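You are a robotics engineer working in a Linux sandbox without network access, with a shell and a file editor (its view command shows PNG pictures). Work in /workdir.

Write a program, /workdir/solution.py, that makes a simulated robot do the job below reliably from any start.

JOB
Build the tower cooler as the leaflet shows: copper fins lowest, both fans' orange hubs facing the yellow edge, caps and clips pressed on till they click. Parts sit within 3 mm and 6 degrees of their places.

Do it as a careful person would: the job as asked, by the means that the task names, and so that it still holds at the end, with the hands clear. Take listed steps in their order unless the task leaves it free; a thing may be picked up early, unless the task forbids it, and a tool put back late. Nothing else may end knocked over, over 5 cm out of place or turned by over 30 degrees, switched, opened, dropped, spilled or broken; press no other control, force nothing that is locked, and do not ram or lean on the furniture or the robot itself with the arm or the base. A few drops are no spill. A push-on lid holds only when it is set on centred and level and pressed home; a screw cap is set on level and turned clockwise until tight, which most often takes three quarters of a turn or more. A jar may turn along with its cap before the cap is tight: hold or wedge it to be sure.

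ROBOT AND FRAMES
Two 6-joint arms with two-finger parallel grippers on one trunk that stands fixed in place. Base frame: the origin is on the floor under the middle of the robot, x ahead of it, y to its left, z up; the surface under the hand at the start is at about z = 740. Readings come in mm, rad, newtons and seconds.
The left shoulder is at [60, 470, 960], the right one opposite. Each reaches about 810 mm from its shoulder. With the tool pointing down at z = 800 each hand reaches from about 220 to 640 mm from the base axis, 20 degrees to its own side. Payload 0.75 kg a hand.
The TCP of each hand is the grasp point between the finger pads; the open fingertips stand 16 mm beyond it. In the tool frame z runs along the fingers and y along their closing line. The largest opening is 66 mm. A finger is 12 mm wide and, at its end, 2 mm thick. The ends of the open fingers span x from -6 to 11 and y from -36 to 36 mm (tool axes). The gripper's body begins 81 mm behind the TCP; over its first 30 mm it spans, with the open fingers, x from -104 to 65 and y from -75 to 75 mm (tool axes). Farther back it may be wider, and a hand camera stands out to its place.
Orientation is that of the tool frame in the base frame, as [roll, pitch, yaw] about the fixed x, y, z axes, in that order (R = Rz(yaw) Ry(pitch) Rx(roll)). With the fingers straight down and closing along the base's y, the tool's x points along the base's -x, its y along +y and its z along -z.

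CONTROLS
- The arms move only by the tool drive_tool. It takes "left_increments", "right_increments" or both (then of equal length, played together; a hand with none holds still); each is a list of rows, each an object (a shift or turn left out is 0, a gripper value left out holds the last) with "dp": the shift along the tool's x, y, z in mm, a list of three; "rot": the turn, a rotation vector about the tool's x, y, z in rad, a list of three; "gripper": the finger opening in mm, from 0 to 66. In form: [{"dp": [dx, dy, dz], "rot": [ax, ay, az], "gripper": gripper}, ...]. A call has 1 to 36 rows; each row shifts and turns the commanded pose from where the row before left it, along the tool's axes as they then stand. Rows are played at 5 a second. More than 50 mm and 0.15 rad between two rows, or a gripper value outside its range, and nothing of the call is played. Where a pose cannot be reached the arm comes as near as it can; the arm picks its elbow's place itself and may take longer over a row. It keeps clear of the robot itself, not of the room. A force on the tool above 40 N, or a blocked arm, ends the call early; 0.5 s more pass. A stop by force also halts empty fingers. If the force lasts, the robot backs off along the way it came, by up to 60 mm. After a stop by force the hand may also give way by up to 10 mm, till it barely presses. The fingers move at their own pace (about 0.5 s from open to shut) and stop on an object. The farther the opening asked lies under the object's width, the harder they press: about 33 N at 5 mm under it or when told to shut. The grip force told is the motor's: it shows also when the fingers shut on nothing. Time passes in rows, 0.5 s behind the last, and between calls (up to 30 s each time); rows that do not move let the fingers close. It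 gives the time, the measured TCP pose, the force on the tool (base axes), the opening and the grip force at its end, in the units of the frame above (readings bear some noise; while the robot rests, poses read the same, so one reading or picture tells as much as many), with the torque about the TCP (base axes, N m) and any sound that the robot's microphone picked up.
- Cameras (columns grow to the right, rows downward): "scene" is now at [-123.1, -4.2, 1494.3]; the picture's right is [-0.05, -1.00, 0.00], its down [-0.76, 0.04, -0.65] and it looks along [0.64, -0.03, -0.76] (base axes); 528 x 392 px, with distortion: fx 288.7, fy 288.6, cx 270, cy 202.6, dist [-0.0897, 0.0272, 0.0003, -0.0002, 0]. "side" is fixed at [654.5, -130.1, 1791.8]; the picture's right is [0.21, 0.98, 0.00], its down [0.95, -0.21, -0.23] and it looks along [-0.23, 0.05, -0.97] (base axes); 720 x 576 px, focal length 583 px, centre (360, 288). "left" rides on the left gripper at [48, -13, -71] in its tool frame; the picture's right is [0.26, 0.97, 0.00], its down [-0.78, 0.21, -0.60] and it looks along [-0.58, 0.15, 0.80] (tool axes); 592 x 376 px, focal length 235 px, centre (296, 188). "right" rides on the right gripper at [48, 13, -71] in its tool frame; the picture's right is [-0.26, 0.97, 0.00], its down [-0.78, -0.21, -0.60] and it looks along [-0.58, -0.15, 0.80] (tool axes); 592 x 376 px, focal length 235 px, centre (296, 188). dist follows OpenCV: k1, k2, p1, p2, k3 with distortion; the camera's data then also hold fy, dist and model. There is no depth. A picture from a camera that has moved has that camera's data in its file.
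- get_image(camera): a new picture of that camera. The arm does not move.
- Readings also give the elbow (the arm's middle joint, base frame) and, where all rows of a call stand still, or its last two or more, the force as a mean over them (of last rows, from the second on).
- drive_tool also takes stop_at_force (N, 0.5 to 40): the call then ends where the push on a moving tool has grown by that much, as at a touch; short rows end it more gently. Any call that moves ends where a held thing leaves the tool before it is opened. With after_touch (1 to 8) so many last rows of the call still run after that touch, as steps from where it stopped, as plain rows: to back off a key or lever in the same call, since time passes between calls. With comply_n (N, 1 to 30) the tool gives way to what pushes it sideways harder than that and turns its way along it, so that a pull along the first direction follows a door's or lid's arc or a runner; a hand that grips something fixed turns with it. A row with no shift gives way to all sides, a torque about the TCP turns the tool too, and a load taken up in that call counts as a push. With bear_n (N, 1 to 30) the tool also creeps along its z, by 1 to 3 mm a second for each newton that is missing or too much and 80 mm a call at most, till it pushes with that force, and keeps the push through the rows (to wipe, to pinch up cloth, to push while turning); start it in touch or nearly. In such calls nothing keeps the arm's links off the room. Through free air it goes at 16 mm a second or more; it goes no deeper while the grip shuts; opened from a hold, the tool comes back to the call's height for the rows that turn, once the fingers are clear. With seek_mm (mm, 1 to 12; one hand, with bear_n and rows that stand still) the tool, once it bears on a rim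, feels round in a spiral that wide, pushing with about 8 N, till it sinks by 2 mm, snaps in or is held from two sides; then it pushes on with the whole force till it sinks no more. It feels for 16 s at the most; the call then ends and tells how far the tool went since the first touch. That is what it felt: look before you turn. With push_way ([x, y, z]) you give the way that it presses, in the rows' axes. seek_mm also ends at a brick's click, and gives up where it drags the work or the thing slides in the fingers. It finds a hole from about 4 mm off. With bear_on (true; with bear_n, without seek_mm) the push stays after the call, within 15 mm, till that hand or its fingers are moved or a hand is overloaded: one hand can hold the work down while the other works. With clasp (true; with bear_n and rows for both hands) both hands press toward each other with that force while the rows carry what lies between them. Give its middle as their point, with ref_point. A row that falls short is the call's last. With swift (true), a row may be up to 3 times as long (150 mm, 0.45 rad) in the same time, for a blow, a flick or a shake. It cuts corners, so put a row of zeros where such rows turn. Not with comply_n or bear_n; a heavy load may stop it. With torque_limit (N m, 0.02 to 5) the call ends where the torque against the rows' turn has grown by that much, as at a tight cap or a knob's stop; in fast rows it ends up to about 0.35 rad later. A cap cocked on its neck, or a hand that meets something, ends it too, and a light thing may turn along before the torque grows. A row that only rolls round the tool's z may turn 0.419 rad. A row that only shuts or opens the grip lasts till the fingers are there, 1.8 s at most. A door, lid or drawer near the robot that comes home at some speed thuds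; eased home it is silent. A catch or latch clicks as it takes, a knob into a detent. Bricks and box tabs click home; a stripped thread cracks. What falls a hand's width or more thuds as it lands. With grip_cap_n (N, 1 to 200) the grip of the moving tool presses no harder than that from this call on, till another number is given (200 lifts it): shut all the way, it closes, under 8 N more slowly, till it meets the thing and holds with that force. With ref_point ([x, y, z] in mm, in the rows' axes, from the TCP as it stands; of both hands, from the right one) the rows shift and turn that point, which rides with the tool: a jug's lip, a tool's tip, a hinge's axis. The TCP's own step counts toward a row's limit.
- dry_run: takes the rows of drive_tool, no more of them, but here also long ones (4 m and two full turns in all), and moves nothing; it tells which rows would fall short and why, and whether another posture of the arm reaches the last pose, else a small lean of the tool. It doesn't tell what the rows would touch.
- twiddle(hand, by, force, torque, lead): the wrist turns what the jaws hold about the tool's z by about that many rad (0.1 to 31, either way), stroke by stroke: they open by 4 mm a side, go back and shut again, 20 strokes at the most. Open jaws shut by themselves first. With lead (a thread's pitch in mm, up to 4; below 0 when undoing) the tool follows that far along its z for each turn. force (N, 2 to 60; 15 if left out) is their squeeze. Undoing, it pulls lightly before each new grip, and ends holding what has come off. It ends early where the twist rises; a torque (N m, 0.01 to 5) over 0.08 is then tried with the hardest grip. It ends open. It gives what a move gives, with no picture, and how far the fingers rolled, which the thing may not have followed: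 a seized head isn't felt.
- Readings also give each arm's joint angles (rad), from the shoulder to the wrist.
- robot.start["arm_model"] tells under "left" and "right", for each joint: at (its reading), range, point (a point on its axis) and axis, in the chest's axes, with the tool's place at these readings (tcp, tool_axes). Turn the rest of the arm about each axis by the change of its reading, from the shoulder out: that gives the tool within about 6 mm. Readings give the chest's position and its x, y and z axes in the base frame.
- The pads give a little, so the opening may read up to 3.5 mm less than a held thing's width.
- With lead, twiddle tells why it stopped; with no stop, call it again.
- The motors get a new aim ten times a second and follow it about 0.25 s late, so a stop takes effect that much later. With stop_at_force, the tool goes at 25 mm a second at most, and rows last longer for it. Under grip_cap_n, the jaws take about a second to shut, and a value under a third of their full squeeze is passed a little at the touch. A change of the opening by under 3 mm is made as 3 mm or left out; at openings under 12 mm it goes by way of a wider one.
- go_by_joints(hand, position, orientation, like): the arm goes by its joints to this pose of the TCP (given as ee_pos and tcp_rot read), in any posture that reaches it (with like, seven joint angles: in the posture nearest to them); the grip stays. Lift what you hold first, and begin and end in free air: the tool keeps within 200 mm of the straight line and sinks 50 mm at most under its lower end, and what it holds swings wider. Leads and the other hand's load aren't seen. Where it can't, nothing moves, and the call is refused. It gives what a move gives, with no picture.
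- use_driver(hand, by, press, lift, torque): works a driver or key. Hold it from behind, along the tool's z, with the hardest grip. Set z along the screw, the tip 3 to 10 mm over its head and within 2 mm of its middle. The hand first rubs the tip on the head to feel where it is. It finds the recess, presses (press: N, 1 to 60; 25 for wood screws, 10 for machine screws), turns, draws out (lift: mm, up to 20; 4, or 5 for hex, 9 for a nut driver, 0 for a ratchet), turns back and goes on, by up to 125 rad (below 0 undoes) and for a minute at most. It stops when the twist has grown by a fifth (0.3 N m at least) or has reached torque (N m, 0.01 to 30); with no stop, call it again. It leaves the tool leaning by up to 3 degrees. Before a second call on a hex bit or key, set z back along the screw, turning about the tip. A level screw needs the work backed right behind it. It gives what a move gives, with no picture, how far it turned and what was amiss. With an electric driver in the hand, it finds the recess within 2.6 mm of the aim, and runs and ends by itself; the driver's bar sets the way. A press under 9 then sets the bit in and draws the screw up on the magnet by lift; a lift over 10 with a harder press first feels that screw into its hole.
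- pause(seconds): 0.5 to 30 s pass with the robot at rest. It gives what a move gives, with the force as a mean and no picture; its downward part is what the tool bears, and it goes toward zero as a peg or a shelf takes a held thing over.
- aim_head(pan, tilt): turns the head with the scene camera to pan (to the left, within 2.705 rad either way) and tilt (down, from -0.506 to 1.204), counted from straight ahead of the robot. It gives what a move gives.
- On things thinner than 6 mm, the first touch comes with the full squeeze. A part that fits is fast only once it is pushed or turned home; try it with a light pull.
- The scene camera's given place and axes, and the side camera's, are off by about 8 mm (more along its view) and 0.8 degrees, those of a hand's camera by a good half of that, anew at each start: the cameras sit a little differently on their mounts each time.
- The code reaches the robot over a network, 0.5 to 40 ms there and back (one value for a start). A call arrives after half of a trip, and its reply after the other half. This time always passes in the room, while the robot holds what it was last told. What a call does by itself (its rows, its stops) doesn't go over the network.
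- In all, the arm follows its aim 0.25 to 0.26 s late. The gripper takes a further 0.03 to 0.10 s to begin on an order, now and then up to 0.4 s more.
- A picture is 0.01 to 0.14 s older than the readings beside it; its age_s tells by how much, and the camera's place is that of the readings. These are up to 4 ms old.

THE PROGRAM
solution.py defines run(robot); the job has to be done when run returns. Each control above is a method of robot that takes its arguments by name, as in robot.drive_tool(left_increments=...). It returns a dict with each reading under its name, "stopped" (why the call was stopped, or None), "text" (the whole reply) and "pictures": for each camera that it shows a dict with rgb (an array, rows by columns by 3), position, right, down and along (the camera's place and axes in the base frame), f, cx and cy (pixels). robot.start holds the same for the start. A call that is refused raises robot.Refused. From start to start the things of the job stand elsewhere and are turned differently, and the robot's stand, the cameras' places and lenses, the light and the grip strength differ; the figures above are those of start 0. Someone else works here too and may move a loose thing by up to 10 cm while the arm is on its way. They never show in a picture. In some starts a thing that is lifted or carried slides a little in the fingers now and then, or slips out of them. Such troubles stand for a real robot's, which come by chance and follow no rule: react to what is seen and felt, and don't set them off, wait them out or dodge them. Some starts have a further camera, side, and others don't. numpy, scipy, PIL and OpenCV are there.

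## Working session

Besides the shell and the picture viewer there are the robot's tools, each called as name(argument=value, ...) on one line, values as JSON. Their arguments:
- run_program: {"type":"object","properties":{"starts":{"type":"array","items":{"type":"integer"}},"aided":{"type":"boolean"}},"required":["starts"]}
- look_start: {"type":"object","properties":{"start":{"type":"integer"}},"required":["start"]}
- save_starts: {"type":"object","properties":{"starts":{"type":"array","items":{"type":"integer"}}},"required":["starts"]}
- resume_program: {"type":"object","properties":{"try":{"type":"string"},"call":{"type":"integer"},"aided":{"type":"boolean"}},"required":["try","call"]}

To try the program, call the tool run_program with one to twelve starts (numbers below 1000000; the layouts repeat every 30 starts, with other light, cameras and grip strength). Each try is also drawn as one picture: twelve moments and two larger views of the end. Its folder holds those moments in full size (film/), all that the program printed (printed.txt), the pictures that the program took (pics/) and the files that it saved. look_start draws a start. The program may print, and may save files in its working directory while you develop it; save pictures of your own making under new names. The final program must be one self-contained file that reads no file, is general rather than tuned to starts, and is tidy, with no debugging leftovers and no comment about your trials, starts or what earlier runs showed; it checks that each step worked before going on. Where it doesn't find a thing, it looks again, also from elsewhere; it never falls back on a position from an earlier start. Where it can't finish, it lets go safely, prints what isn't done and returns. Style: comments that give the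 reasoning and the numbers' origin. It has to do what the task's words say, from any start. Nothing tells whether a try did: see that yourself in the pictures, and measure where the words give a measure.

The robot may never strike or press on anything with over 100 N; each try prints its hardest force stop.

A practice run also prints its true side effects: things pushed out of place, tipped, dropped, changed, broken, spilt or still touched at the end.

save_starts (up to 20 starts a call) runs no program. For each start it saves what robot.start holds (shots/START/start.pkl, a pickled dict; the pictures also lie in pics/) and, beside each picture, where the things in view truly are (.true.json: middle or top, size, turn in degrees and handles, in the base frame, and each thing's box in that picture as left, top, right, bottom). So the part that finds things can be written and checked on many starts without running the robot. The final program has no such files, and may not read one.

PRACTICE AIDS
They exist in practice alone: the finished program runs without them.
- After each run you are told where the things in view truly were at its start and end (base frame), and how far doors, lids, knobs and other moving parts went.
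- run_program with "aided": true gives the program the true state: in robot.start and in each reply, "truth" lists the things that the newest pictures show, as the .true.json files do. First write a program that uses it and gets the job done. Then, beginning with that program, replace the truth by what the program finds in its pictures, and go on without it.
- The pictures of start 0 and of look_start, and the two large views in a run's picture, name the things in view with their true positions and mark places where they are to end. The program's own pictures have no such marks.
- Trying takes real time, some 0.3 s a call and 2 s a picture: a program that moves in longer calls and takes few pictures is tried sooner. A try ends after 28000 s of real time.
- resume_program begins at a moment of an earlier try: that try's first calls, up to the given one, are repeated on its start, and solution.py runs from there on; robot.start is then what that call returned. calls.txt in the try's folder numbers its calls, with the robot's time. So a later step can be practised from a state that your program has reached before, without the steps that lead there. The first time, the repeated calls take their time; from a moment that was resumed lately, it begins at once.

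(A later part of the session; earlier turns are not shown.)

```bash
cd /workdir && cat src/l_fitting.py
```

```text
# ======================================================================================
# Fitting a part to the tower.  The rods' pointed tips catch a hole from 1.5 mm off, and the
# pockets' sloping rims a fan from 2 mm off.  The arm gives by about 1 mm for each newton,
# so aiming some millimetres past a rim is a gentle way to feel whether the load got by it.
# ======================================================================================
NUDGES = [(0, 0)] * 3 + [(1.3, 0), (-1.3, 0), (0, 1.3), (0, -1.3)]      # fresh looks first, then a little aside


class Fitter(Hauler):
    def vantages(self, arm, T, point):
        """Up to three different poses near T, the best first, from which the camera fixes this point of the
        tower as it looks past the load.  The load should not be held out toward the bench's edge for that."""
        picture, options = copy.copy(arm.picture), [(np.inf, T)]
        lever, safe = np.c_[np.eye(3), np.cross(np.eye(3), point)][:2], max((T @ arm.grasp)[0, 3] - self.brink, 0)
        for aside in lattice((-50, -25, 0, 25, 60, 100), range(-125, 126, 25), (0, 30)):
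            pose = shift(*aside[0] * unit(T[:3, 0] * (1, 1, 0)) + aside[1] * T[:3, 1] + aside[2] * UP) @ T
            if not arm.reaches(pose, 3):
                continue
            picture.camera = pose @ arm.mount
            e = picture.edges_of(self.tower, self.core.pose, [(SHAPES[arm.load.kind], pose @ arm.grasp)])
            if len(e) > 40:
                J = picture.linearise(e, self.core.pose)[2]
                variance = inv(J.T @ (J * e[:, 13:]) / 9 + np.diag(np.array([10, 10, 1.5, 0.004, 0.004, 0.1]) ** -2.0))
                doubt = np.trace(lever @ variance @ lever.T) + (0.004 * norm(aside)) ** 2
                options.append((doubt + 0.04 * max((T - pose)[0, 3] - safe, 0), pose))
        chosen = []
        for _, pose in sorted(options, key=lambda option: option[0]):
            if len(chosen) < 3 and all(norm((pose - other)[:2, 3]) > 45 for other in chosen):
                chosen.append(pose)
        return chosen

    def seated(self, arm, seat):
        """The hand's pose with its load on this seat."""
        return self.core.pose @ seat @ inv(arm.grasp)

    def height_over(self, arm, T):
        return (arm.pose @ arm.grasp - T @ arm.grasp)[2, 3]

    def take_aim(self, arm, seat, entry, attempt):
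        """Look at the load and the tower from over the place where they first meet, `entry` above the seat.
        The same view would give the same error again, so the next attempt takes another."""
        poses = self.vantages(arm, shift(z=entry + 18) @ self.seated(arm, seat), seat[:3, 3] + entry * UP)
        self.other(arm).park()
        arm.travel(poses[attempt % len(poses)])
        picture = self.regard_load(arm)
        if not self.measure(picture, self.core, 10, (-4, 0, 4), [(SHAPES[arm.load.kind], arm.pose @ arm.grasp)], least=0.45):
            raise self.lose(self.core)

    def hover(self, arm, T, entry):
        """Come down to just over `entry`.  Ever smaller steps keep the joints' friction on one side,
        so that each step can correct the last."""
        for height in (16, 11, 8, 6, 4.5, 3, 2):
            arm.move(shift(z=entry + height) @ T, pace=15)
            miss = (arm.pose @ arm.grasp - T @ arm.grasp)[:3, 3]
            if height <= 6 and norm(miss[:2]) < 0.5:
                break
        print("   hover h", height, "miss", miss - entry * UP)

    def sinks(self, arm, T, height, slack):
        """Lower the load to this height over pose T; whether it gets within `slack` of it."""
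        arm.move(shift(z=height) @ T, pace=5 if self.height_over(arm, T) - height < 25 else 10, free=False)
        print("   sinks to %.1f: %.1f" % (height, self.height_over(arm, T)), (offset(T, arm.pose) * (1, 1, 0, 57, 57, 57))[[0, 1, 3, 4, 5]], arm.clicked)
        return self.height_over(arm, T) < height + slack

    def thread(self, arm, seat):
        """Slide a plate down the six rods."""
        entry = ROD_TOP - seat[2, 3]
        for attempt, nudge in enumerate(NUDGES):
            self.take_aim(arm, seat, entry, attempt)
            T = self.seated(arm, seat @ shift(*nudge))
            self.hover(arm, T, entry)
            if self.sinks(arm, T, entry - 9, 4.5) and (self.sinks(arm, T, -3, 6.5) or self.sinks(arm, T, -10, 13.5)):
                return
            arm.move(shift(z=entry + 18) @ T, pace=10)
        raise Trouble("the %s does not go onto the rods" % arm.load.kind)

    def stir(self, arm, T, force, radius):
        """Bear down from the present height over pose T and circle, which lets a load slide off a slope or a ledge."""
        T, k = shift(z=(arm.pose - T)[2, 3]) @ T, np.arange(13)
        places = radius * np.minimum(1, (12 - k) / 4)[:, None] * np.c_[np.cos(k * np.pi / 4), np.sin(k * np.pi / 4)]
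        arm.follow([arm.joints_for(shift(*place) @ T) for place in places], free=False, press=force)

    def works_down(self, arm, T, force, radius, height):
        """Stir for as long as the load keeps sinking; whether it gets down to this height over pose T."""
        stalls = 0
        while stalls < 2:
            before = self.height_over(arm, T)
            self.stir(arm, T, force, radius + stalls)
            print("   stir %.1f -> %.1f" % (before, self.height_over(arm, T)), (arm.pose - T)[:2, 3], arm.reply[arm.side + "_force"], arm.clicked)
            if self.height_over(arm, T) < height:
                return True
            stalls += before - self.height_over(arm, T) < 1
        return False

    def creep(self, arm, T, height):
        """Lower the load toward this height over pose T, in steps so small that a contact does not
        push the hand aside; how far above it the load stays."""
        before, now = np.inf, self.height_over(arm, T)
        while now > height + 1 and before - now > 0.8:
            arm.move(shift(z=max(now - 4, height - 1)) @ T, pace=5, free=False)
            before, now = now, self.height_over(arm, T)
        print("   hop %.1f" % now, (inv(self.core.pose) @ arm.pose @ arm.grasp)[:2, 3], arm.reply[arm.side + "_force"])
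        return now - height

    def slot(self, arm, seat):
        """Lower a fan into its pocket.  It keeps clear of the packs, whose edges would catch it, steps
        inward to miss the pocket's rim, and then outward to miss the deck's edge."""
        def place(outward):
            return self.seated(arm, shift(along, (outward + aside) * np.sign(seat[1, 3])) @ seat)

        entry, rim = STACK_TOP - seat[2, 3], POCKET_DEPTH
        for attempt, tries in enumerate(([(0, 0), (0, 1.2), (1.5, 0), (-1.5, 0)], [(0, 0), (0, -1.2), (3, 0), (-3, 0)])):
            along = aside = 0
            self.take_aim(arm, seat, entry, attempt)
            self.hover(arm, place(3.5), entry)
            for along, aside in tries if self.sinks(arm, place(3.5), entry - 10, 5) else ():
                self.hover(arm, place(2.5), rim)
                arm.move(shift(z=rim - 0.5) @ place(0.5), pace=5, free=False)
                if self.creep(arm, place(0.3), rim - 4) < 1.8:
                    arm.move(shift(z=rim - 4) @ place(1.8), free=False)
                    if self.creep(arm, place(1.8), 0) < 3 or self.works_down(arm, place(1.8), 4, 1.5, 3):
                        # A fan that rests on a corner swings in the fingers and only seems to sink.
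                        self.regard_load(arm)
                        if lean(arm.pose @ arm.grasp) < 4 * DEG:
                            return
            arm.move(shift(z=entry + 18) @ place(3.5), pace=12)
        raise Trouble("the fan does not go into its pocket")

    def push(self, arm, T, forces):
        """Push straight down over pose T with each force in turn, until there is a click."""
        for force in forces:
            if arm.clicked or abs(arm.reply[arm.side + "_force"][2]) > 33:      # the robot stops itself at 40 N
                break
            q = arm.joints_for(shift(z=(arm.pose - T)[2, 3]) @ T)
            lead = arm.strain(q, -force * UP)
            arm.drive([q - sag(q) + lead + np.clip(lead / 0.01, -1, 1) * PLAY] * 2)
            print("   push", force, (arm.pose - T)[:3, 3], arm.reply[arm.side + "_force"], arm.opening, arm.clicked)
        arm.relax()

    def snap_on(self, arm, seat):
        """Put a cap or a clip on its rod, and push as hard as the pads' friction allows."""
        entry = ROD_TOP - seat[2, 3]
        first = entry + 5 * (arm.load.kind == "clip")       # its legs meet the fans before that
        arm.clicked = False
        for attempt, nudge in enumerate(NUDGES):
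            self.take_aim(arm, seat, first, attempt)
            T = self.seated(arm, seat) @ shift(*nudge)
            self.hover(arm, T, first)
            self.sinks(arm, T, entry - 3, 0)
            # A cap that is pushed while it sits on the rod's point cocks; a clip is kept square by its legs.
            if self.works_down(arm, T, 3, 1.5, 3.5) or self.height_over(arm, T) < 5 or arm.clicked or arm.load.kind == "clip":
                self.push(arm, T, (6, 9, 12, 14))
                if arm.clicked or self.height_over(arm, T) < 4:
                    return
            arm.move(shift(z=first + 18) @ T, pace=10)
        raise Trouble("the %s does not go onto its rod" % arm.load.kind)

    def press_home(self, arm, kind, seat):
        """Press on the top with the shut fingertips.  Their lower corner goes on the middle, or the part would cock."""
        pose, T = self.core.pose @ seat, self.seated(arm, seat)
        corner = min(carry(T, [TIP + (x, 0, 0.057 * x) for x in (-4.5, 4.5)]), key=lambda point: point[2])
        T = shift(*np.r_[pose[:2, 3], corners_of(kind, pose)[:, 2].max()] - corner) @ T
        self.other(arm).park()
        arm.travel(shift(z=22) @ T, grip=0)
        self.hover(arm, T, 3)
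        arm.move(T, pace=4, free=False)
        self.push(arm, T, (6, 10, 14, 18, 22, 26, 30))
        arm.move(shift(z=22) @ T)

    def tug(self, arm, seat):
        """Grip the part on its rod and pull lightly; whether it is fast.  If not, push it on afresh."""
        T = self.core.pose @ seat @ inv(arm.held)
        arm.move(shift(z=25) @ T, grip=arm.hold.width + 9)
        self.hover(arm, T, 0)
        arm.move(shift(z=0.5) @ T, free=False)
        arm.set_grip(0)
        T = arm.pose
        arm.move(shift(z=5.5) @ T, pace=3, free=False)
        rise = (arm.pose - T)[2, 3]
        print("   tug", rise, arm.opening, arm.reply[arm.side + "_force"])
        if rise > 2.5:
            self.works_down(arm, T, 3, 1, 2)
        self.push(arm, T, (6, 9, 12, 14))
        arm.set_grip(arm.hold.width + 9)
        arm.move(shift(z=25) @ T)
        return rise < 2

    def snaps_home(self, arm, kind, seat):
        """Press on a cap or a clip until it has clicked or proves fast; whether it does."""
        for _ in range(3):
            with contextlib.suppress(Trouble):      # the robot's own stop on force only ends one press
                if not arm.clicked:
                    self.press_home(arm, kind, seat)
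                if arm.clicked or self.tug(arm, seat):
                    return True
        return arm.clicked

    def views_of_seat(self, arm, kind, seat):
        """Pictures of a seat: from where the hand has let go, and then from the sides.  Only its face shows how a fan stands."""
        pose = self.core.pose @ seat
        arm.travel(arm.drawn_in(shift(z=ROD_TOP - seat[2, 3] + 20) @ self.seated(arm, seat)), floor=TABLE + ROD_TOP + 18)
        if kind != "fan":
            yield self.look(arm)
        inward = heading(self.core.pose, 1) + np.pi * (seat[1, 3] > 0)
        for aside in (0, 0.7, -0.7):
            looker = min(self.arms, key=lambda arm: abs(wrap(inward + aside - np.arctan2(*(pose[:2, 3] - arm.shoulder[:2])[::-1]))))
            yield self.view(looker, corners_of(kind, pose).mean(0), 190, inward + aside)

    def over_seat(self, arm, kind, seat):
        """Look for a part on its seat, above it, or (a fan) with one end on the pocket's wall; a sighting, or None."""
        places = [shift(z=rise) for rise in np.arange(0, POCKET_DEPTH + 4 if kind == "fan" else ROD_TOP - seat[2, 3] + 4, 5)]
        if kind == "fan":
            places += [shift(end * x, 0, 7) @ turn(y=-end * swing * DEG) for end in (-1, 1) for x, swing in ((3, 6), (5, 11), (12, 11), (22, 13))]
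        elif kind in PLATES:    # if it is missing, the layer below looks just like it
            places.append(shift(z=-LAYER))
        for picture in filter(None, self.views_of_seat(arm, kind, seat)):
            self.measure(picture, self.core, 8, (0,), [(SHAPES[kind], self.core.pose @ seat)])
            home, screens = self.core.pose @ seat, [(self.tower, self.core.pose)]
            fits = [picture.fit(SHAPES[kind], home @ place, (2, 1.5, 2.5, 0.03, 0.03, 0.02), screens=screens) for place in places]
            fit = max(fits, key=lambda fit: fit.share + 0.1 * (fit is fits[0]))
            print("   over_seat", kind, round(fit.share, 2), round(fit.seen), fits.index(fit), offset(home, fit.pose) * (1, 1, 1, 57, 57, 57))
            if fit.share > 0.55 and (fit.pose - home)[2, 3] > -LAYER / 4:
                return Sighting(picture, kind, fit, screens)
        return None

    def is_on(self, arm, part, seat, felt):
        """Whether a part that has left the hand is on its seat; if not, it is loose again.  What was
        felt to go on is doubted only if it is seen elsewhere."""
        def near():
            home = self.core.pose @ seat
            print("   near", offset(home, part.pose) * (1, 1, 1, 57, 57, 57))
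            return (norm(middle(part) - centre_of(part.kind, home)) < (4.5 if part.kind == "fan" or not felt else 7)
                    and (part.kind != "fan" or norm(offset(home, part.pose)[3:]) < 5 * DEG))

        sighting = self.over_seat(arm, part.kind, seat)
        if sighting is None:
            felt &= part.kind not in PLATES     # these always show well
            if self.find_again(part, everywhere=not felt):
                return False
            if not felt:
                raise Failure("a %s has been dropped and cannot be found" % part.kind)
            return True
        part.lay(sighting.pose, False)
        if near() and sighting.hub > -0.3:
            return True
        # One picture tells a distance poorly.
        if part.kind != "cap" and (near() if self.examine(part, [[sighting]]) else felt):
            return True
        self.loose.append(part)
        return False
```

```bash
cd /workdir && python dev/show.py 63 73 565 567 573 575 && cat src/i_plan.py
```

```text
# ======================================================================================
# Planning: which hand takes a part, and how.  An upright tool is best.  Swinging the tips
# outward (pitch) gains up to 150 mm of reach; a grip askew turns the part as the fingers shut.
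# ======================================================================================
TIP_HALF_WIDTH = 5.0
GENTLE = (0, 8, 15, 22, -10, -20)                       # degrees of pitch for putting a part on
ANY_PITCH = GENTLE + (29, 35, 40, 45, 50, 55, -30, -40)
STEEP = (45, 40, -40)                                   # the most that keeps the hand's body off the mat
ROLL = np.arange(0, 64, 9) * DEG                        # so far the hand turns with a part that it rolls up,
TIP_UP = np.array([73, 83, 93]) * DEG                   # and then it only draws the part's top along
Way = collections.namedtuple("Way", "cost part arm grip goal blockers")


class Hold:
    """A place to pinch a part: a frame with the fingertips at its origin, the closing line along
    y and the hand along z.  Only a `true` hold is good enough for putting the part on."""

    def __init__(self, frame, width, cost=0.0, skews=(0,), true=False, spare=14.0, beyond=0.0, circular=False):
        self.frame, self.width, self.cost, self.skews, self.true = frame, width, cost, skews, true
        self.spare = spare          # how much wider the fingers open
        self.beyond = beyond        # how far pitched tips pass the place
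        self.circular = circular    # whether every skew is as good as none


OVER_BAR = Hold(shift(z=17.5) @ turn(z=90 * DEG), 10, true=True)      # a clip from above


def holds(part):
    askew, lying = (0, 12, -12, 24, -24, 34, -34), turn(y=-90 * DEG)
    if part.kind == "core":     # low down, or a pull would tip it: the copper block, a tab, a pair of rods or one rod
        found = [Hold(shift(x, 0, z), 39, abs(x) / 3, spare=16) for x, z in ((0, 23), (12, 22), (-12, 22), (22, 21), (-22, 21), (30, 21), (-30, 21))]
        found += [Hold(shift(x, 0, 17.5), 23.6, 20, spare=16) for x in (-53, 53)]
        found += [Hold(shift(0, y, 36) @ turn(z=90 * DEG), 40, 20, spare=10, beyond=5) for y in (-12, 12)]
        return found + [Hold(shift(x, y, 34) @ turn(z=np.arctan2(y, x) + a * DEG), 6, 25, spare=9, beyond=5)
                        for x, y in PIPES + POSTS for a in (-70, -50, -25, 0, 25, 50, 70)]
    if part.kind == "fan":
        return [Hold(shift(x, 0, 72), 25, abs(x), askew + (46, -46), x == 0, 20) for x in (0, 15, -15, 28, -28)]
    if part.kind == "cap":      # one on its side may lie against something, so it can be taken off its middle or by its ends
        return {0: [Hold(shift(z=4), 12, 0, range(-90, 90, 15), True, circular=True)],
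                90: [Hold(shift(4.8, 0, 6) @ lying, 12, beyond=1.5)]
                + [Hold(shift(4.8, 0, z) @ lying, 12, 12, spare=8) for z in (2.5, 9.5)]
                + [Hold(shift(4.8, y, 6) @ lying @ turn(z=90 * DEG), 12.3, 20, spare=8) for y in (-3, 3)],
                180: [Hold(shift(z=8.3) @ turn(y=np.pi), 12, 0, range(0, 360, 20), circular=True)]}[tilt_of(part.pose)]
    if part.kind == "clip":
        if tilt_of(part.pose) == 0:
            return [OVER_BAR]
        across = lying @ turn(z=90 * DEG)       # the bar beside the socket, the bar with the socket, or the socket
        return ([Hold(shift(3, y, 19.35) @ across, 9.3, 5 + abs(abs(y) - 33), askew + (46, -46), True) for y in (-33, 33, -27, 27, -39, 39, -21, 21)]
                + [Hold(shift(3, 0, 12) @ across, 24, 0, askew[:3]), Hold(shift(3, 0, 6) @ lying, 12, 25, askew[:5]),
                   Hold(shift(2, 0, 2) @ lying, 12, 35, askew[:5])])
    floor = POCKET_FLOOR if part.kind == "cradle" else 0.0
    found = [Hold(shift(x, 0, floor + 2), 44.1, abs(x), askew, abs(x) < 20) for x in (0, 12, -12, 27, -27)]
    if part.kind == "cradle":   # or one of its walls
        found += [Hold(shift(0, y, floor + 3), 3, 45, askew + (46, -46)) for y in (-49.5, 49.5)]
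        found += [Hold(shift(x, y, floor + 3) @ turn(z=90 * DEG), 3.6, 55, askew[:3]) for x in (-42.3, 42.3) for y in (-35, 35)]
    return found


class Grip:
    """A hold with a turn of the hand.  `tool` is the hand's pose in the part's frame as the
    fingers shut, and `held` the part's pose in the tool frame afterwards."""

    def __init__(self, hold, flip, pitch=0.0, skew=0.0):
        self.hold, self.pitch, self.skew = hold, pitch, 0.0 if hold.circular else skew
        frame = hold.frame @ shift(hold.beyond * np.sign(pitch) * np.cos(flip), 0, TIP_HALF_WIDTH * abs(np.sin(pitch)))
        self.tool = frame @ pointing_down(flip + skew, pitch) @ shift(*-TIP)
        self.held = inv(frame @ pointing_down(flip, pitch) @ shift(*-TIP))
        self.opening = min(WIDEST, hold.width / np.cos(self.skew) + 2 * TIP_HALF_WIDTH * abs(np.tan(self.skew)) + hold.spare)


def grips(part, pitches, true):
    """(cost, grip), cheapest first."""
    options = [(hold.cost + abs(pitch) * (1 + (pitch < 0) / 4) + 1.5 * abs(skew) * (not hold.circular), hold, flip, pitch, skew)
               for hold in holds(part) if hold.true or not true
               for skew in hold.skews if hold.circular or not true or abs(skew) <= 12
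               for flip in (0, np.pi) for pitch in pitches]
    options.sort(key=lambda option: option[0])
    return ((cost, Grip(hold, flip, pitch * DEG, skew * DEG)) for cost, hold, flip, pitch, skew in options)


def posture_cost(arm, T):
    """A stretched arm or a wrist near its stops leaves little room for corrections."""
    q = arm.joints_for(T)
    return max(0.0, arm.stretch(T) - REACH + 25) / 3 + 2 * abs(q[5]) + 10 * max(0.0, abs(q[5]) - 2.3) + 3 * abs(q[3])


def can_work(arm, T, rise):
    """Whether the hand gets to a pose and straight up from it."""
    return arm.reaches(T, 6) and arm.reaches(shift(z=rise) @ T, 4) and abs(arm.joints_for(T)[5] - arm.joints_for(shift(z=rise) @ T)[5]) < 1


def ground_points(kind, pose):
    """Points about 12 mm apart under a part that lies square to the axes."""
    corners = corners_of(kind, pose)
    return lattice(*(np.linspace(a, b, int((b - a) / 12) + 2) for a, b in zip(corners.min(0)[:2], corners.max(0)[:2])), 0)


def half_size(kind, pose):
    """A level frame on the mat under a part's middle, and the part's half length and half width in it."""
    frame = shift(*centre_of(kind, pose)[:2], TABLE) @ turn(z=heading(pose, level_axis(pose)))
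    return frame, np.abs(carry(inv(frame), corners_of(kind, pose))).max(0) * (1, 1, 0)


def pushed(kind, pose, point, stroke):
    """Where a part ends if a point of it is pushed along.  The friction under it is taken to act
    on a ring at the mean distance of its underside from its middle."""
    frame, half = half_size(kind, pose)
    centre, spread, move = frame[:3, 3], half @ half / 3.5, np.eye(4)
    for _ in range(8):
        pivot = carry(move, centre)
        lever = np.cross(UP, carry(move, point) - pivot)
        spin = lever @ stroke / 8 / (spread + lever @ lever)
        move = shift(*pivot + stroke / 8 - spin * lever) @ turn(z=spin) @ shift(*-pivot) @ move
    return move @ pose


def lies_on(upper, lower):
    """Whether lifting one part would disturb another.  Between two that only touch, a small
    or a higher one counts as the upper."""
    def rank(part):
        return part.kind in ("cap", "clip"), middle(part)[2]

    if "core" in (upper.kind, lower.kind) or norm(upper.pose[:3, 3] - lower.pose[:3, 3]) > 130 or rank(upper) <= rank(lower):
        return False
    points = carry(upper.pose, SHAPES[upper.kind].edges[:, :3])
    return any(SHAPES[lower.kind].depth(carry(inv(lower.pose), points - rise * UP)).max() > 0 for rise in (4, 10, 20))


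class Planner(Bench):
    def in_the_way(self, T, opening, but=None, margin=2.0, under=()):
        """The parts that the hand would touch on coming down to pose T; None if it would touch the bench
        or (beyond doubt, on a grid this coarse) a prop, or if its body would come low over things that are not known."""
        points, body = carry(T, hand_points(opening)), carry(T, HAND_BODY)
        unknown = ~self.mat[cells(body[body[:, 2] < TABLE + 26])]
        if (points[:, 2].min() < TABLE - 1.5 or self.leeway_of(points) < margin - 5
                or body[:, 2].min() < TABLE + 9 or unknown.sum() > 0.1 * len(unknown)):
            return None
        touched = []
        for part in self.standing(but):
            near = points[(norm(points[:, :2] - part.pose[:2, 3], axis=1) < 95) & (points[:, 2] < CRUISE)]
            near = np.vstack([near + rise * UP for rise in (0, 5, 12)])
            if len(near) and self.shape_of(part).depth(carry(inv(part.pose), near)).max() > (1.0 if part in under else -margin):
                touched.append(part)
        return touched

    def lying_on(self, part):
        return [p for p in self.loose if p is not part and lies_on(p, part)]

    def picks(self, arm, part, pitches=ANY_PITCH, true=False, limit=14):
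        """The arm's cheapest ways to take a part: (cost, grip, parts to clear away first)."""
        found, shape = [], self.shape_of(part)
        if norm(part.pose[:2, 3] - arm.shoulder[:2]) > REACH + HAND:
            return found
        under = [p for p in self.loose if p is not part and lies_on(part, p)] + [self.core] * int(part.pose[2, 3] > TABLE + 20)
        for cost, grip in grips(part, pitches, true):
            T = part.pose @ grip.tool
            if (not can_work(arm, T, 25) or shape.depth(carry(grip.tool, hand_points(grip.opening))).max() > -1.0
                    or (part is self.core and not clears_rods(grip.tool, grip.opening))):
                continue
            blockers = self.in_the_way(T, grip.opening, part, under=under)
            if blockers is not None and not set(blockers) & {self.core, *under}:
                failures = sum(norm(offset(tool, grip.tool) * (1, 1, 1, 20, 20, 20)) < 8 for tool in part.failed)
                crowding = max(10 - self.leeway_of(carry(T, finger_points(grip.opening))), 0)
                found.append((cost + posture_cost(arm, T) + 80 * len(blockers) + 25 * failures + 8 * crowding, grip, blockers))
                limit -= not (blockers or crowding)
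                if not limit:
                    break
        return sorted(found, key=lambda pick: pick[0])

    def best_goal(self, arm, held, width, goals, rise, part=None, bound=np.inf):
        """Of the goals (cost, pose), cheapest first, the best for a part held this way: (cost, pose)."""
        best, tool = (bound, None), inv(held)
        for cost, goal in goals:
            T = goal @ tool
            if cost >= best[0]:
                break
            if T[2, 2] < -0.55 and can_work(arm, T, rise) and cost + posture_cost(arm, T) < best[0]:
                if self.in_the_way(T, width + 6, part, 0.3) == []:
                    best = cost + posture_cost(arm, T), goal
        return best

    def plan(self, part, goals, rise, pitches=ANY_PITCH, true=False):
        """The cheapest way to bring a part to one of the goals, or None."""
        best, way = np.inf, None
        for arm in self.arms:
            for cost, grip, blockers in self.picks(arm, part, pitches, true, 40 if true else 14):
                more, goal = self.best_goal(arm, grip.held, grip.hold.width, goals, rise, part, best - cost)
                if goal is not None:
                    best, way = cost + more, Way(cost + more, part, arm, grip, goal, blockers)
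        return way

    def brushed(self, arm, part, start, end, in_hole=False):
        """The other parts that the shut hand would touch while it pushes a part; None if it cannot make that push."""
        if not (can_work(arm, start, 25) and arm.reaches(end, 3)):
            return None
        touched = set()
        for share in (0, 1, 0.5, 0.25, 0.75):
            near = self.in_the_way(start + share * (end - start), 0, part if share or in_hole else None)
            if near is None or part in near or self.core in near:
                return None
            touched.update(near)
        return list(touched)

    def best_push(self, arm, part, cost_at, height=2.0):
        """The push, this high above the mat, that lowers cost_at(the part's pose) most; or None.  The fingertips' lower
        corner goes beside the part, behind a clip's bar, or into a hole.  In place of a grip, this way has the hand's two poses."""
        frame, half = half_size(part.kind, part.pose)
        inward, room = unit((arm.shoulder - frame[:3, 3]) * (1, 1, 0)), self.room([part])
        contacts = [(carry(frame, (normal + along * np.cross(UP, normal)) * half + height * UP), -frame[:3, :3] @ normal, (9, 15))
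                    for normal in np.array([(1, 0, 0), (0, 1, 0), (-1, 0, 0), (0, -1, 0)]) for along in (-0.8, 0, 0.8)]
        if part.kind == "clip":
            contacts += [(carry(part.pose, (0, y, 19)) * (1, 1, 0) + (TABLE + 5) * UP, inward, (15, 19)) for y in (-36, -26, -16, 16, 26, 36)]
        elif part.kind not in ("fan", "cap") and not part.awkward:
            deck = CRADLE_DECK if part.kind == "cradle" else PLATE
            contacts += [(carry(part.pose, (x, y, deck - 3.5)), inward, (0,)) for x, y in PIPES + POSTS]
        best = Way(cost_at(part.pose) - 4, *[None] * 5)
        for (point, way, backs), stroke in itertools.product(contacts, (70, 50, 30, 15)):
            pose = pushed(part.kind, part.pose, point, stroke * way)
            cost = cost_at(pose) if room[cells(corners_of(part.kind, pose))].min() > 3 else np.inf
            for back, pitch in itertools.product(backs, np.array((0, 29, 35, 40, 44, 48)) * DEG):
                T = pointing_down(np.arctan2(-inward[1], -inward[0]), pitch) @ shift(*-TIP - (TIP_HALF_WIDTH, 0, 0))
                start, end = shift(*point - back * way) @ T, shift(*point + stroke * way) @ T
                near = self.brushed(arm, part, start, end, not back) if cost < best.cost and (back or pitch) else None
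                if near is not None:
                    more = sum(40 if other.kind == "fan" else 5 for other in near)      # a fan falls easily
                    best = min(best, Way(cost + more, part, arm, (start, end), pose, near), key=lambda option: option.cost)
        return best if best.part and corners_of(part.kind, part.pose)[:, 2].min() < TABLE + 4 else None

    def push_into_reach(self, part):
        """The push that does most to bring a grip within reach, or None."""
        arm, tools = self.nearest_arm(middle(part)), [Grip(hold, flip, 45 * DEG).tool for hold in holds(part) for flip in (0, np.pi)]
        return self.best_push(arm, part, lambda pose: min(arm.stretch(pose @ tool) for tool in tools) + norm(centre_of(part.kind, pose) - arm.shoulder) / 2)

    def push_clear(self, part):
        """The push that does most to get a part away from the others, and nearer if it is far; or None."""
        room = self.room([part])

        def cost_at(pose):
            far = min(norm(pose[:2, 3] - arm.shoulder[:2]) for arm in self.arms) - 560
            return max(far, 0) / 3 - 3 * min(room[cells(corners_of(part.kind, pose))].min(), 25)

        return min(filter(None, (self.best_push(arm, part, cost_at) for arm in self.arms)), key=lambda way: way.cost, default=None)

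    def best_roll(self, part, pose, room):
        """The best way to roll a part that lies flat at this pose up onto an edge, or None.  In place of
        a grip, it has the frame of that edge and the hand's poses in it."""
        (frame, half), top = half_size(part.kind, pose), corners_of(part.kind, pose)[:, 2].max()
        thickness, ways = 25 if part.kind == "fan" else 22, []
        for quarter, flip, pitch, arm in itertools.product(range(4), (0, np.pi), (0, 12, 24, 35, -15), self.arms):
            width, length = np.roll(half[:2], quarter)
            edge = shift(z=top - thickness - TABLE) @ frame @ turn(z=quarter * np.pi / 2) @ shift(y=-length)
            # One fingertip goes 8 mm down the side, and the other as far across the top as it can.
            hand = shift(0, -31.5, TIP_HALF_WIDTH * abs(np.sin(pitch * DEG))) @ pointing_down(flip, pitch * DEG) @ shift(*-TIP)
            hands = [turn(x=angle) @ shift(0, 2 * length, thickness - 8) @ turn(x=-7.3 * DEG - max(angle - ROLL[-1], 0)) @ hand
                     for angle in (*ROLL, *TIP_UP)]
            poses = [edge @ T for T in hands]
            if (can_work(arm, poses[0], 35) and all(arm.reaches(T, 10) for T in poses)
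                    and np.abs(np.diff([arm.joints_for(T) for T in poses], axis=0)).max() < 0.6):
                near = [self.in_the_way(T, WIDEST, part) for T in poses]
                landing = room[cells(carry(edge, lattice(np.linspace(-width, width, 5), (-10, -20, -32), 0)))].min()
                if None not in near and self.core not in sum(near, []) and landing > 0:
                    near, failures = list(set(sum(near, []))), sum(norm(offset(T, poses[0])) < 15 for T in part.failed)
                    cost = abs(pitch) + length + max(posture_cost(arm, T) for T in poses) + 80 * len(near) + 25 * failures
                    ways.append(Way(cost, part, arm, (edge, hands), None, near))
        return min(ways, key=lambda way: way.cost, default=None)

    def push_to_roll(self, part):
        """The push that does most to bring a part that lies flat to where it can be rolled, or None.
        That takes some room, and a place within 480 mm of a shoulder."""
        room, stretch = self.room([part]), np.min([norm((BENCH - arm.shoulder)[:, :2], axis=1) for arm in self.arms], axis=0)
        drawbacks = np.maximum(stretch - 480, 0) + np.maximum(330 - BENCH[:, 0], 0) + 3 * np.maximum(85 - room.ravel(), 0)

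        def cost_at(pose):
            roll = self.best_roll(part, pose, room)
            return roll.cost if roll else 300 + (drawbacks + norm((BENCH - centre_of(part.kind, pose))[:, :2], axis=1) / 2).min()

        return min(filter(None, (self.best_push(arm, part, cost_at, 15) for arm in self.arms)), key=lambda way: way.cost, default=None)

    def best_shove(self, part):
        """The best push that knocks a part over the right way or off what it leans on, or None.
        Its grip is as with best_push."""
        points, room, ways = carry(part.pose, SHAPES[part.kind].edges[:, :3]), self.room([part]), []
        top, face = points[:, 2].max() - 7, part.pose[:3, {"fan": 1, "clip": 0}.get(part.kind, 2)]
        # Near its top is best, but there the tower may be in the way.
        for height, angle in itertools.product((top, min(top, middle(part)[2])), np.arange(0, 360, 30) * DEG):
            way, layer = np.array([np.cos(angle), np.sin(angle), 0]), points[np.abs(points[:, 2] - height) < 7]
            before, after = (np.array([self.tower.depth(carry(inv(self.core.pose), P)).max(), -self.leeway_of(P)]) for P in (points, points + 25 * way))
            if (after > np.maximum(before, 0) + 3).any():       # it would be jammed against the tower, or shift a prop
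                continue
            stroke = 30 - ((layer - layer.mean(0)) @ way).min()
            point = np.r_[layer.mean(0)[:2], height] + (30 - stroke) * way
            # A cradle has to fall onto its underside.
            falls = -face @ way if part.kind == "cradle" and face[2] > -0.5 else abs(face @ way)
            there = middle(part) + 60 * way
            cost = (4 * (top - height) - 200 * falls - 2 * min(room[cells(there)], 70) + 4 * max(self.brink - there[0], 0)
                    + min(norm((there - arm.shoulder)[:2]) for arm in self.arms) / 3)
            for arm, pitch, yaw in itertools.product(self.arms, np.array((0, 20, 35, 45, -25)) * DEG, (0, -1.3, 1.3)):
                T = pointing_down(np.arctan2(*(point - arm.shoulder)[1::-1]) + yaw, pitch) @ shift(*-TIP)
                start, end = shift(*point - 16 * way) @ T, shift(*point + stroke * way) @ T
                near = self.brushed(arm, part, start, end)
                if near is not None:
                    failures = sum(norm((T - start)[:3, 3]) < 20 for T in part.failed)
                    ways.append(Way(cost + 30 * abs(pitch) + 10 * abs(yaw) + 80 * (len(near) + failures), part, arm, (start, end),
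                                    shift(*40 * way) @ part.pose, near))
        return min(ways, key=lambda way: way.cost, default=None)

    # ---- room on the mat
    def room(self, but=(), reserved=NOWHERE):
        """For each cell, the distance to the nearest thing, if the parts in `but` were gone."""
        bare = self.mat.copy()
        for part in but:
            bare |= footprint(part.kind, part.pose, 12 if part.kind in ("fan", "core") else 8) & ~self.props
        for part in self.standing():
            if part not in but:
                bare &= ~footprint(part.kind, part.pose, 12 if part.kind in ("fan", "core") else 0)
        return depth_in(bare & ~reserved)

    def spots(self, part, rest, reserved=NOWHERE):
        """All (cost, pose) at which a part can rest on bare mat; it is better with room around it, near by, and off the brink."""
        outline, room, found = ground_points(part.kind, rest), self.room(reserved=reserved), []
        places = lattice(np.arange(270, 620, 10), np.arange(-450, 300, 10), 0)
        drawbacks = norm(places[:, :2] - part.pose[:2, 3], axis=1) / 50 + np.maximum(self.brink - places[:, 0], 0) / 5
        for yaw in np.arange(0, 360, 20) * DEG:
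            spare, pose = room[cells(places[:, None] + carry(turn(z=yaw), outline))].min(1), turn(z=yaw) @ rest
            costs = 2 * np.maximum(22 - spare, 0) + drawbacks
            found += [(cost, shift(*place) @ pose) for cost, place in zip(costs[spare >= 8], places[spare >= 8])]
        return found

    def handy_spots(self, part, rest, reserved=NOWHERE, arm=None):
        """The best of those spots that an upright hand (the right one, if none is named) reaches easily."""
        shoulder = (arm or self.arms[1]).shoulder[:2]
        spots = [(cost + max(norm(pose[:2, 3] - shoulder) - 500, 0) / 3, pose) for cost, pose in self.spots(part, rest, reserved)]
        return sorted(spots, key=lambda spot: spot[0])[:900]

    def relay_spots(self, part, finals):
        """The best spots at which one of these (cost, arm, grip) can take a part."""
        spots = self.spots(part, on_mat(part.kind, tilt_of(part.pose)))
        poses = np.array([pose for _, pose in spots]).reshape(-1, 4, 4)
        first = self.nearest_arm(part.pose[:3, 3])
        base = np.maximum(norm(poses[:, :2, 3] - first.shoulder[:2], axis=1) - 540, 0) / 3 + [cost for cost, _ in spots]
        options, goals = [], {}
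        for cost, arm, grip in finals:
            stretch = norm((poses @ grip.tool @ (0, 0, -HAND, 1))[:, :3] - arm.shoulder, axis=1)
            options += [(cost + base[k] + max(stretch[k] - REACH + 40, 0) / 2, k, arm, grip) for k in np.flatnonzero(stretch < REACH - 15)]
        for cost, k, arm, grip in sorted(options, key=lambda option: option[0])[:3000]:
            T = poses[k] @ grip.tool
            if len(goals) < 300 and k not in goals and arm.reaches(T, 20) and self.in_the_way(T, grip.opening, part, 5) == []:
                goals[k] = cost + posture_cost(arm, T), poses[k]
        return sorted(goals.values(), key=lambda goal: goal[0])
```

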